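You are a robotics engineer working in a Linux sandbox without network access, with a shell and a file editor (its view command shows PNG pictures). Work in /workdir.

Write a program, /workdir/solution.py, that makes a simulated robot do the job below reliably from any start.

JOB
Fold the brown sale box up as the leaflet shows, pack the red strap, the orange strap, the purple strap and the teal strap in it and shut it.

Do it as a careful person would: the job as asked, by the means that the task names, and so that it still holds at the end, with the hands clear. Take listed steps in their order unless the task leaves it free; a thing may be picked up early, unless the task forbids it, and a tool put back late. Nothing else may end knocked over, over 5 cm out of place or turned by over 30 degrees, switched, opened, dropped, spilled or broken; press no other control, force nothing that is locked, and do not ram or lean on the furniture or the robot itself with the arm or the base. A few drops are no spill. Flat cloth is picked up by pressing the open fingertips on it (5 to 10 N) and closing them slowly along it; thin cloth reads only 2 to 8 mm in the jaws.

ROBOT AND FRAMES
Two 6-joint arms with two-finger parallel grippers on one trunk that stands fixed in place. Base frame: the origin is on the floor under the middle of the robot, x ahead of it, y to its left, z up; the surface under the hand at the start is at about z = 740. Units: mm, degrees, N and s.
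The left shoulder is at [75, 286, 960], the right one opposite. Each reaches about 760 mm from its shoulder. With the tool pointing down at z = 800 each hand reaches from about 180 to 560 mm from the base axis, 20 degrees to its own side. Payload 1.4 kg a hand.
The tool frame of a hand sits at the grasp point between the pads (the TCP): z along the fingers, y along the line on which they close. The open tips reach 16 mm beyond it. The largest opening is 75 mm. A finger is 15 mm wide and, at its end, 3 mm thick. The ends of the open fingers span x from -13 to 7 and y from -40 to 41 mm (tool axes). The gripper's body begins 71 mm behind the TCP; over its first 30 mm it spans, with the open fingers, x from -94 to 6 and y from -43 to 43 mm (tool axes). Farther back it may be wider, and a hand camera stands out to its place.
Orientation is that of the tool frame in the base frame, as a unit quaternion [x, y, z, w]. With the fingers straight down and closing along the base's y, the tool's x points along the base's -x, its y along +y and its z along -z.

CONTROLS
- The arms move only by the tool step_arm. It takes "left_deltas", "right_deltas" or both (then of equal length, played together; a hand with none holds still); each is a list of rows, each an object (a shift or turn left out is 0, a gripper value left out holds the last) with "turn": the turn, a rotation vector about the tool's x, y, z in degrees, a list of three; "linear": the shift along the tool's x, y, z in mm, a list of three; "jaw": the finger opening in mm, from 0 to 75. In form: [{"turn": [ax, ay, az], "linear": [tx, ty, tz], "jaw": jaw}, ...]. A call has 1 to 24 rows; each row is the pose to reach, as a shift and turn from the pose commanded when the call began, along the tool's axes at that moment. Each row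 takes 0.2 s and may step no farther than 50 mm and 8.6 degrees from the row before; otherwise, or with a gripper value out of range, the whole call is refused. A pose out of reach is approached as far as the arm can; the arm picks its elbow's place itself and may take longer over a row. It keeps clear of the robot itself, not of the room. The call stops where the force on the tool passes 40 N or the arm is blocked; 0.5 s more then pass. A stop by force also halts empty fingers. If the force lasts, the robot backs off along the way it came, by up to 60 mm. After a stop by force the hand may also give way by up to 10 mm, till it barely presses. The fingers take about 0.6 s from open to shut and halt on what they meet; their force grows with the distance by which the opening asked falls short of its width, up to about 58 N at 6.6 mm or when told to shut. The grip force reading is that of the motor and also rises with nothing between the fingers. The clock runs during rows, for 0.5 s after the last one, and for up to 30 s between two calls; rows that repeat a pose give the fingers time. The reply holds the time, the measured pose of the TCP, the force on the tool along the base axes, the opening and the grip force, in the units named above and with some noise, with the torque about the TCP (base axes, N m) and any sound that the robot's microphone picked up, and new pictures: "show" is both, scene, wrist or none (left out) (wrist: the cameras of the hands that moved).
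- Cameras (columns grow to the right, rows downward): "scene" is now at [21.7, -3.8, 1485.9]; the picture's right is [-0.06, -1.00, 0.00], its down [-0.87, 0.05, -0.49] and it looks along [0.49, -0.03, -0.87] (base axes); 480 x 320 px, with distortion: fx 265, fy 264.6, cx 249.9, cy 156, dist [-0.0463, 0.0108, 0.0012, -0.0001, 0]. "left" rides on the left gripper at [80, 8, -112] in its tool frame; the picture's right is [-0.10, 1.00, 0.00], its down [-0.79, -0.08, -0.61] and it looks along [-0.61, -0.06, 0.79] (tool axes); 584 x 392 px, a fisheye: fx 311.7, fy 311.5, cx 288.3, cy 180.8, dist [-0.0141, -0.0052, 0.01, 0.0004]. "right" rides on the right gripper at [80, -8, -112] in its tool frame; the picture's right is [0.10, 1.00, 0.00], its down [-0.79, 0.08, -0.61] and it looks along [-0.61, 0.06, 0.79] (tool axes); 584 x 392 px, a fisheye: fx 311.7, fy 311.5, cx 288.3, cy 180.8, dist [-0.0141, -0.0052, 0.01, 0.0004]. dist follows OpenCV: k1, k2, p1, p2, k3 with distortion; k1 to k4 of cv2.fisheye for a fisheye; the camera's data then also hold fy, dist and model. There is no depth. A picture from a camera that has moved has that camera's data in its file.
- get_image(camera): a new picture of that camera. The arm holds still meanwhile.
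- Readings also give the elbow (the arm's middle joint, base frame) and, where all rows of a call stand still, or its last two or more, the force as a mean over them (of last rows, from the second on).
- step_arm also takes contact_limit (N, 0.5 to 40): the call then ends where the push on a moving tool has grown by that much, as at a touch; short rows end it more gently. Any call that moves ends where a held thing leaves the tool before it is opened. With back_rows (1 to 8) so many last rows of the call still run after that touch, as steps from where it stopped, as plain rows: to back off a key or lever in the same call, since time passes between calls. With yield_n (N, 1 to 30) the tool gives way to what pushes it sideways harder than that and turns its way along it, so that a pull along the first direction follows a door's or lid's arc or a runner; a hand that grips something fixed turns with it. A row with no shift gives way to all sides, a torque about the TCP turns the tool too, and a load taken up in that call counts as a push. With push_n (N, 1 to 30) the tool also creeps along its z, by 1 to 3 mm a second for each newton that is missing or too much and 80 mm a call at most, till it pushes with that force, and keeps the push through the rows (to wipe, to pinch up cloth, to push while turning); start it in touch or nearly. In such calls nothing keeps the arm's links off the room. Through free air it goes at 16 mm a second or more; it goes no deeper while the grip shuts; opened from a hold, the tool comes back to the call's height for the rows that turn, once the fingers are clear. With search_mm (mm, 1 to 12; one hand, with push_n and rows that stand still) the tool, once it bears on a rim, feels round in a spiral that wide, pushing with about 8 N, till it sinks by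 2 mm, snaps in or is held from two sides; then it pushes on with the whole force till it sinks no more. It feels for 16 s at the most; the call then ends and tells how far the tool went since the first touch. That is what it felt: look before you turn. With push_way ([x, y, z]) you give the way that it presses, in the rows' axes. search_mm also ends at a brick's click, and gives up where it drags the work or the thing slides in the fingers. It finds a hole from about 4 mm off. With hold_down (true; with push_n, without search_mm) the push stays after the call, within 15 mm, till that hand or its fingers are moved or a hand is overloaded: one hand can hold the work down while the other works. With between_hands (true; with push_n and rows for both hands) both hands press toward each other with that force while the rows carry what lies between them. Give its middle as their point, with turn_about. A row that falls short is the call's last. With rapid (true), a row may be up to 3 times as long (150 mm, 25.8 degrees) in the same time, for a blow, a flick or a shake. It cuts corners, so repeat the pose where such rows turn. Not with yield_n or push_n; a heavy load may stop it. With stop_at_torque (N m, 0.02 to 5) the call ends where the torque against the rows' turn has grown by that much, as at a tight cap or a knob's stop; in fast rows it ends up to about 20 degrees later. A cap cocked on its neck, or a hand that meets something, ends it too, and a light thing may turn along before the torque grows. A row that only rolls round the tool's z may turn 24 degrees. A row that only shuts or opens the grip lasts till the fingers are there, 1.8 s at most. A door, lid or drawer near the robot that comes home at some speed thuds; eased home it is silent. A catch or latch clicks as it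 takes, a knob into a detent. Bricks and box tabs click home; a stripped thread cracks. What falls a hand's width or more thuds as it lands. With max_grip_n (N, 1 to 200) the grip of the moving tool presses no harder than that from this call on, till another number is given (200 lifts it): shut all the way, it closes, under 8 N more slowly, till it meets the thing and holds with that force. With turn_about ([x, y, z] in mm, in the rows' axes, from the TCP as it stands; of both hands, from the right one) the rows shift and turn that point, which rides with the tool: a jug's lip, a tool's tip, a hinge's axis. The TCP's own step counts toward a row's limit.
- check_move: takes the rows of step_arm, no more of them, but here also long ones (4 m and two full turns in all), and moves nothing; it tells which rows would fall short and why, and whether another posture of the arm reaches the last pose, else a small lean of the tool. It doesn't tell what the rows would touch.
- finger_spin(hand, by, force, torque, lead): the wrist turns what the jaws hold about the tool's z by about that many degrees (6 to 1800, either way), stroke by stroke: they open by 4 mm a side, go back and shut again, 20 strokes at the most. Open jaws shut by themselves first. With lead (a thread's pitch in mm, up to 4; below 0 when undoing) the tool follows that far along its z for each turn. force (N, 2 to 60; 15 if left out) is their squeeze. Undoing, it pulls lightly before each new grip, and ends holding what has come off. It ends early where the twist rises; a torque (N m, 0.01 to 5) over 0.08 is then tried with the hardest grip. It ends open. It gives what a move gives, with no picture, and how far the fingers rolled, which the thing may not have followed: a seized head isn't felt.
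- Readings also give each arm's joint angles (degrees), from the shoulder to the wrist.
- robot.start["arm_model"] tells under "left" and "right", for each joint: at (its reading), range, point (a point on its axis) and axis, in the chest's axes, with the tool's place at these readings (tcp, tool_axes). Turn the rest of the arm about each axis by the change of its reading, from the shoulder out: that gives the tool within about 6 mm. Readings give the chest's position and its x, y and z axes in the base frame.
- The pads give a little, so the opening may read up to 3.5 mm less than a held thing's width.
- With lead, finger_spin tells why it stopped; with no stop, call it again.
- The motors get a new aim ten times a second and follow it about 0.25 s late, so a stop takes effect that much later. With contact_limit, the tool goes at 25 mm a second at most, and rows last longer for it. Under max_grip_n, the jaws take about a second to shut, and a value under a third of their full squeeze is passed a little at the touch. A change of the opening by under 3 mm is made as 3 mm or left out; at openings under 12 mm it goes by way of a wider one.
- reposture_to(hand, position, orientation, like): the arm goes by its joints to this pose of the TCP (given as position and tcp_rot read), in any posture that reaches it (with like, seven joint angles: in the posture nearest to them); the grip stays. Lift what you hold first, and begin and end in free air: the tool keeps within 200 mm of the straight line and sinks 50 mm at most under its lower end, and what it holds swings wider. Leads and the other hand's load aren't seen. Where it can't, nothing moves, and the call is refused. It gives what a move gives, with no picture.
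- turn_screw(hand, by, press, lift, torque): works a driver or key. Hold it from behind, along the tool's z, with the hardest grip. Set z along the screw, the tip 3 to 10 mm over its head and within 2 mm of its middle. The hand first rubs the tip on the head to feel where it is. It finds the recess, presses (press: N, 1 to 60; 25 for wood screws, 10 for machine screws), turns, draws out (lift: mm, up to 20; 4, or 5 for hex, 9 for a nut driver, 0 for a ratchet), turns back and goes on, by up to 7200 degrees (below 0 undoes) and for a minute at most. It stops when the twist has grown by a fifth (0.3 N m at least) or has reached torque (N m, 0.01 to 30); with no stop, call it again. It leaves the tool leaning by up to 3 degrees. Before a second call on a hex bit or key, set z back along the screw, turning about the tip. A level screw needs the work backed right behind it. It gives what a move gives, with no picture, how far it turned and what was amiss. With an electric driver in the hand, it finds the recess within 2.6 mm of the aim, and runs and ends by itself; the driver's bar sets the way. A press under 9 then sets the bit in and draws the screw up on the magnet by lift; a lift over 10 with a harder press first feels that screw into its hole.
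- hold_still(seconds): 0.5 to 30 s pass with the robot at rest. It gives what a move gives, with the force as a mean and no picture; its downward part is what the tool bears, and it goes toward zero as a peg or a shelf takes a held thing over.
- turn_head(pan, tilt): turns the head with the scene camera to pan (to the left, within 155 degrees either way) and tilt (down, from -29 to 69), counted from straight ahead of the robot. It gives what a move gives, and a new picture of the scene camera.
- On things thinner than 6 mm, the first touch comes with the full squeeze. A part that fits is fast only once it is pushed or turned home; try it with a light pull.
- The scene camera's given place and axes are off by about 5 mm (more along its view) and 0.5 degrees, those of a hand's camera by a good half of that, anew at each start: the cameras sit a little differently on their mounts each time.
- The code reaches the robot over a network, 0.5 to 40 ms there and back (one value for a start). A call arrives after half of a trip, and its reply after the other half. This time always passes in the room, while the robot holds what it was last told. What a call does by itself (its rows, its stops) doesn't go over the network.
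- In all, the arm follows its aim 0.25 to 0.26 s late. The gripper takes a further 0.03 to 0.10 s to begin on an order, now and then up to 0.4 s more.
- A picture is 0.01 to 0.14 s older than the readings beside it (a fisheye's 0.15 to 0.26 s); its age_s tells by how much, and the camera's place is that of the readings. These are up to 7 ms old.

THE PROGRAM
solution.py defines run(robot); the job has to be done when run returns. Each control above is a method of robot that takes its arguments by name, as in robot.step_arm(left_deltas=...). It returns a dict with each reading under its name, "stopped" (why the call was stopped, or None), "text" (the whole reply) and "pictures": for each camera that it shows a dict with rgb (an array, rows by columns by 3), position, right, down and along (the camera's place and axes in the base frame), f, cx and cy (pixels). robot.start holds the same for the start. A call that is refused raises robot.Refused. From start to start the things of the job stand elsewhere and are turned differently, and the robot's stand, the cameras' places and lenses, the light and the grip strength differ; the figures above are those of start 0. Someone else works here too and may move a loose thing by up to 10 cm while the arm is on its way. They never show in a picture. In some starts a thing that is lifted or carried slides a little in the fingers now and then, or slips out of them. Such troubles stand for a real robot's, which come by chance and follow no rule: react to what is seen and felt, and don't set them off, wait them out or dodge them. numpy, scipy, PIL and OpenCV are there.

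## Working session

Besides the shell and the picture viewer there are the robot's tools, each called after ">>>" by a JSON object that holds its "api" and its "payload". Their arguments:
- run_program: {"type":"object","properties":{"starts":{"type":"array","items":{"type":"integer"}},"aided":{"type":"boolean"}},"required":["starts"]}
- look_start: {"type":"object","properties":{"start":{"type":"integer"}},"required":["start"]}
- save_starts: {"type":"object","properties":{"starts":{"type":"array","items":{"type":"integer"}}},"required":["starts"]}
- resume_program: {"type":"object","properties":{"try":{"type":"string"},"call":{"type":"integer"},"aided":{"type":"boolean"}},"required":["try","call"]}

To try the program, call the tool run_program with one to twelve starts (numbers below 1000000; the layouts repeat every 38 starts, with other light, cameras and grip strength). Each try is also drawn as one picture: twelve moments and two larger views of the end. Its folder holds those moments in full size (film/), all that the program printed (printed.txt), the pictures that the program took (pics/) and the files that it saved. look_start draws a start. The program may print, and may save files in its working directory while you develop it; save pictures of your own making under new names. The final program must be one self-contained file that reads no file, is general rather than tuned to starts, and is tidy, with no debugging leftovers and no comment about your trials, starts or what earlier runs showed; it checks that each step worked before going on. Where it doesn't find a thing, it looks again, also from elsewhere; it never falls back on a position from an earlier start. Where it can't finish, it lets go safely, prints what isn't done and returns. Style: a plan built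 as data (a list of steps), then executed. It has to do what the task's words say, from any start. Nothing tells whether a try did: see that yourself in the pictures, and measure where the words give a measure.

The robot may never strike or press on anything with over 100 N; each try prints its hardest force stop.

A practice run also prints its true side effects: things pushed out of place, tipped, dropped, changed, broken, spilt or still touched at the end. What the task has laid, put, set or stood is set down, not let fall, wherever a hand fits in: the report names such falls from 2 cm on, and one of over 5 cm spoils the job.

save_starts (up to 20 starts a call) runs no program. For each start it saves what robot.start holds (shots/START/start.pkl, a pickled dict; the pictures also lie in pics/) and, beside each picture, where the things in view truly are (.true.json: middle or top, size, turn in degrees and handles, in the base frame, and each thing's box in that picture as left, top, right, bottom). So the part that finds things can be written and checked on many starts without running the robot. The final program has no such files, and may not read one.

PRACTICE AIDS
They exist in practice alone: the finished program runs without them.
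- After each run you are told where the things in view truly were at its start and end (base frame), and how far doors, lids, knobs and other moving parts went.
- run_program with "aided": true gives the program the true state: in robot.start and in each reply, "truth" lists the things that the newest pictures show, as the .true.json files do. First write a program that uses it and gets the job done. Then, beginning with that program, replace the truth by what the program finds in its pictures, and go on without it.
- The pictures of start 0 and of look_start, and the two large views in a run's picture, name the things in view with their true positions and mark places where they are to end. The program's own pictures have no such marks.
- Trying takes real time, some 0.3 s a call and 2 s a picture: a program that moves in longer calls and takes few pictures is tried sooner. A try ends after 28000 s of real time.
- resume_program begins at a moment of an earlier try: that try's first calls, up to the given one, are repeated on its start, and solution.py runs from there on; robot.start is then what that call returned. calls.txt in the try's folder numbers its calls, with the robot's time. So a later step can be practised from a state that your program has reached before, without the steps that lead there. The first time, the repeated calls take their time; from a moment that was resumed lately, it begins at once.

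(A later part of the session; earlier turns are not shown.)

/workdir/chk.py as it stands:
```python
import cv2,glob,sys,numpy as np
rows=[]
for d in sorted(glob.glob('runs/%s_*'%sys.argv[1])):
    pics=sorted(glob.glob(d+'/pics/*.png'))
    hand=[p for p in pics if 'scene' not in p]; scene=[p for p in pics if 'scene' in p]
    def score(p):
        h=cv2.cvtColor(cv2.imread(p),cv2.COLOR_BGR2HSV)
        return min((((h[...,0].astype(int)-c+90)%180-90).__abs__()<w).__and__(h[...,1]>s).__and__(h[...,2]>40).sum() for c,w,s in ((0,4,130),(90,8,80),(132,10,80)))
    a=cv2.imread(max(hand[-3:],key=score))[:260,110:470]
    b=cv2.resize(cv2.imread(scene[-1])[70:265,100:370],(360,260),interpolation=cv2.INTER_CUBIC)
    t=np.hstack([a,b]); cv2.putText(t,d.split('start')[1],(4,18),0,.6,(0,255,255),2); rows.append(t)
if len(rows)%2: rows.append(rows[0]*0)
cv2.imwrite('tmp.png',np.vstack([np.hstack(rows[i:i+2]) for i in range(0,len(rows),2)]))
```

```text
truly, at the start (base frame, mm): brown sale box middle [417.0, -38.0, 741.0], turned -13.0 degrees; red strap middle [384.0, 348.0, 750.0], turned 161.0 degrees; brown sale box inside top [417.0, -36.0, 743.0], turned -13.0 degrees; orange strap middle [566.0, 369.0, 750.0], turned 65.0 degrees; purple strap middle [631.0, -306.0, 750.0], turned -144.0 degrees; teal strap middle [332.0, -293.0, 750.0], turned 156.0 degrees; brown sale box left back ear middle [339.0, 95.0, 741.0], turned to 0.0 degrees (shut 90.0, open 0.0); brown sale box left lid wing middle [374.0, 199.0, 741.0], turned to 0.0 degrees (shut 90.0, open 0.0); brown sale box left side middle [313.0, -13.0, 741.0], turned to -0.0 degrees (shut 90.0, open 0.0); brown sale box back wall middle [442.0, 70.0, 741.0], turned to -0.0 degrees (shut 90.0, open 0.0);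 brown sale box lid middle [467.0, 174.0, 741.0], turned to 0.0 degrees (shut 90.0, open 0.0); blue cable middle [419.0, -555.0, 743.0]; brown sale box lid flap middle [490.0, 272.0, 741.0], turned to 0.0 degrees (shut 90.0, open 0.0); brown sale box right back ear middle [545.0, 45.0, 741.0], turned to 0.0 degrees (shut 90.0, open 0.0); brown sale box left front ear middle [287.0, -123.0, 741.0], turned to -0.0 degrees (shut 90.0, open 0.0); brown sale box right lid wing middle [561.0, 154.0, 741.0], turned to 0.0 degrees (shut 90.0, open 0.0)
truly, at the end (base frame, mm): brown sale box middle [397.0, -100.0, 741.0], turned -1.0 degrees; red strap middle [424.0, -69.0, 753.0], turned 104.0 degrees; brown sale box inside top [398.0, -98.0, 743.0], turned -1.0 degrees; orange strap middle [359.0, -67.0, 753.0], turned 14.0 degrees; teal strap middle [365.0, -128.0, 753.0], turned -162.0 degrees; brown sale box left front ear middle [343.0, -182.0, 766.0], turned to 89.6 degrees (shut 90.0, open 0.0); brown sale box wall top middle [396.0, -183.0, 790.0], turned to 90.9 degrees (shut 90.0, open 0.0); brown sale box front wall middle [395.0, -187.0, 766.0], turned to 89.4 degrees (shut 90.0, open 0.0); brown sale box inner wall middle [396.0, -179.0, 766.0], turned to 88.2 degrees (shut 90.0, open 0.0); brown sale box left side middle [316.0, -98.0, 766.0], turned to 89.6 degrees (shut 90.0, open 0.0); brown sale box left lid wing middle [320.0, -96.0, 768.0], turned to 87.8 degrees (shut 90.0, open 0.0); brown sale box lid middle [398.0, -95.0, 787.0], turned to 92.0 degrees (shut 90.0, open 0.0); blue cable middle [419.0, -555.0, 743.0]; brown sale box right lid wing middle [472.0, -99.0, 768.0], turned to 96.4 degrees (shut 90.0, open 0.0); brown sale box right side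 middle [479.0, -102.0, 766.0], turned to 89.5 degrees (shut 90.0, open 0.0); brown sale box left back ear middle [345.0, -17.0, 766.0], turned to 93.5 degrees (shut 90.0, open 0.0)
truly, parts that move: brown sale box left back ear turns from 90 (shut) to 0 (open) degrees: 0 at the start, -32.1 to 172 on the way, 93.5 at the end; brown sale box left lid wing turns from 90 (shut) to 0 (open) degrees: 0 at the start, 0 to 104 on the way, 87.8 at the end; brown sale box left side turns from 90 (shut) to 0 (open) degrees: -0 at the start, -0 to 150.2 on the way, 89.6 at the end; brown sale box back wall turns from 90 (shut) to 0 (open) degrees: -0 at the start, -1.2 to 38.7 on the way, 38.3 at the end; brown sale box lid turns from 90 (shut) to 0 (open) degrees: 0 at the start, -0.7 to 92 on the way, 92 at the end; brown sale box lid flap turns from 90 (shut) to 0 (open) degrees: 0 at the start, 0 to 172 on the way, 97.8 at the end; brown sale box right back ear turns from 90 (shut) to 0 (open) degrees: 0 at the start, -28.2 to 164.8 on the way, 87.6 at the end; brown sale box left front ear turns from 90 (shut) to 0 (open) degrees: -0 at the start, -31.8 to 166.4 on the way, 89.6 at the end
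The box is packed and shut.
```

```bash
cd /workdir && python3 chk.py 139 && python3 -c "
import cv2; im=cv2.imread('tmp.png'); cv2.imwrite('tmp.png',cv2.resize(im,None,fx=.8,fy=.8,interpolation=cv2.INTER_AREA))"; cmp solution.py final_v1.py && cmp solution.py runs/139_start2448/solution.py && echo same; grep -nE "open\(|pickle|truth|import |imwrite|print\(" solution.py
```

```text
same
7:import re
8:from collections import namedtuple
10:import cv2
11:import numpy as np
12:from scipy.ndimage import map_coordinates
13:from scipy.spatial.transform import Rotation
560:        def footprint(grid, band):
567:        score = cv2.filter2D(footprint(GRID, 3), -1, disc / disc.sum() - 2 * ring / ring.sum())
576:        cells = around[(footprint(apply(sight, around), 7) > 0) & (np.linalg.norm(around, axis=2) < STRAP_RADIUS + 14)]
1740:            print(f'Trouble in "{step.text}": {trouble}')
1753:            print(f'Trouble in letting go: {trouble}')
1754:    print('Not done: ' + '; '.join(step.text for step in PLAN[done:]) if PLAN[done:] else 'The box is packed and shut.')
```

View /workdir/tmp.png

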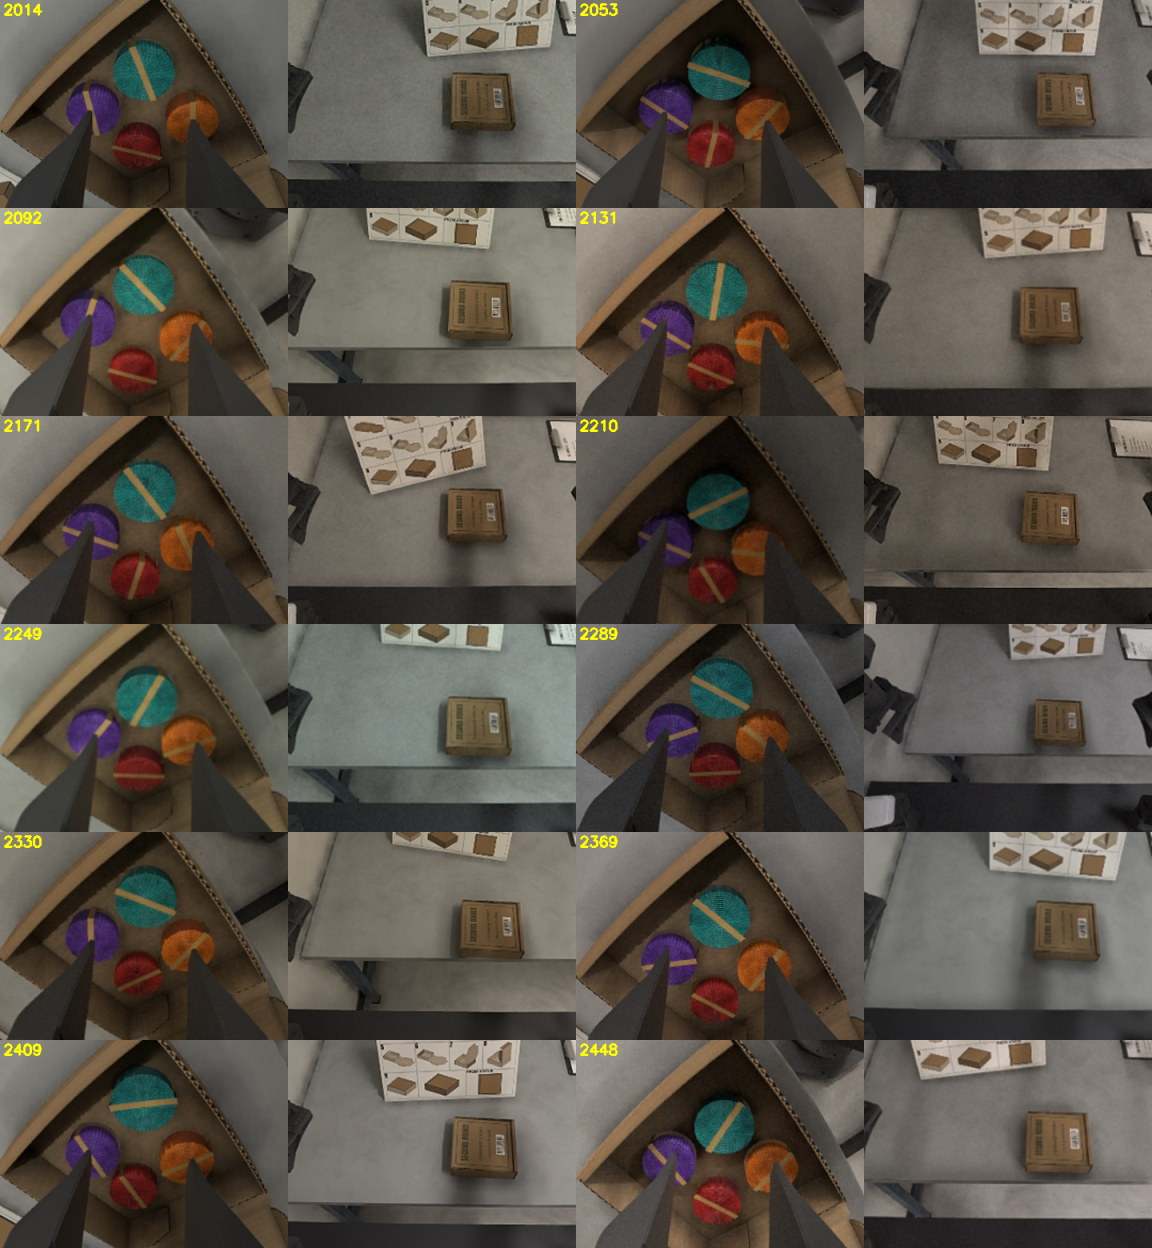

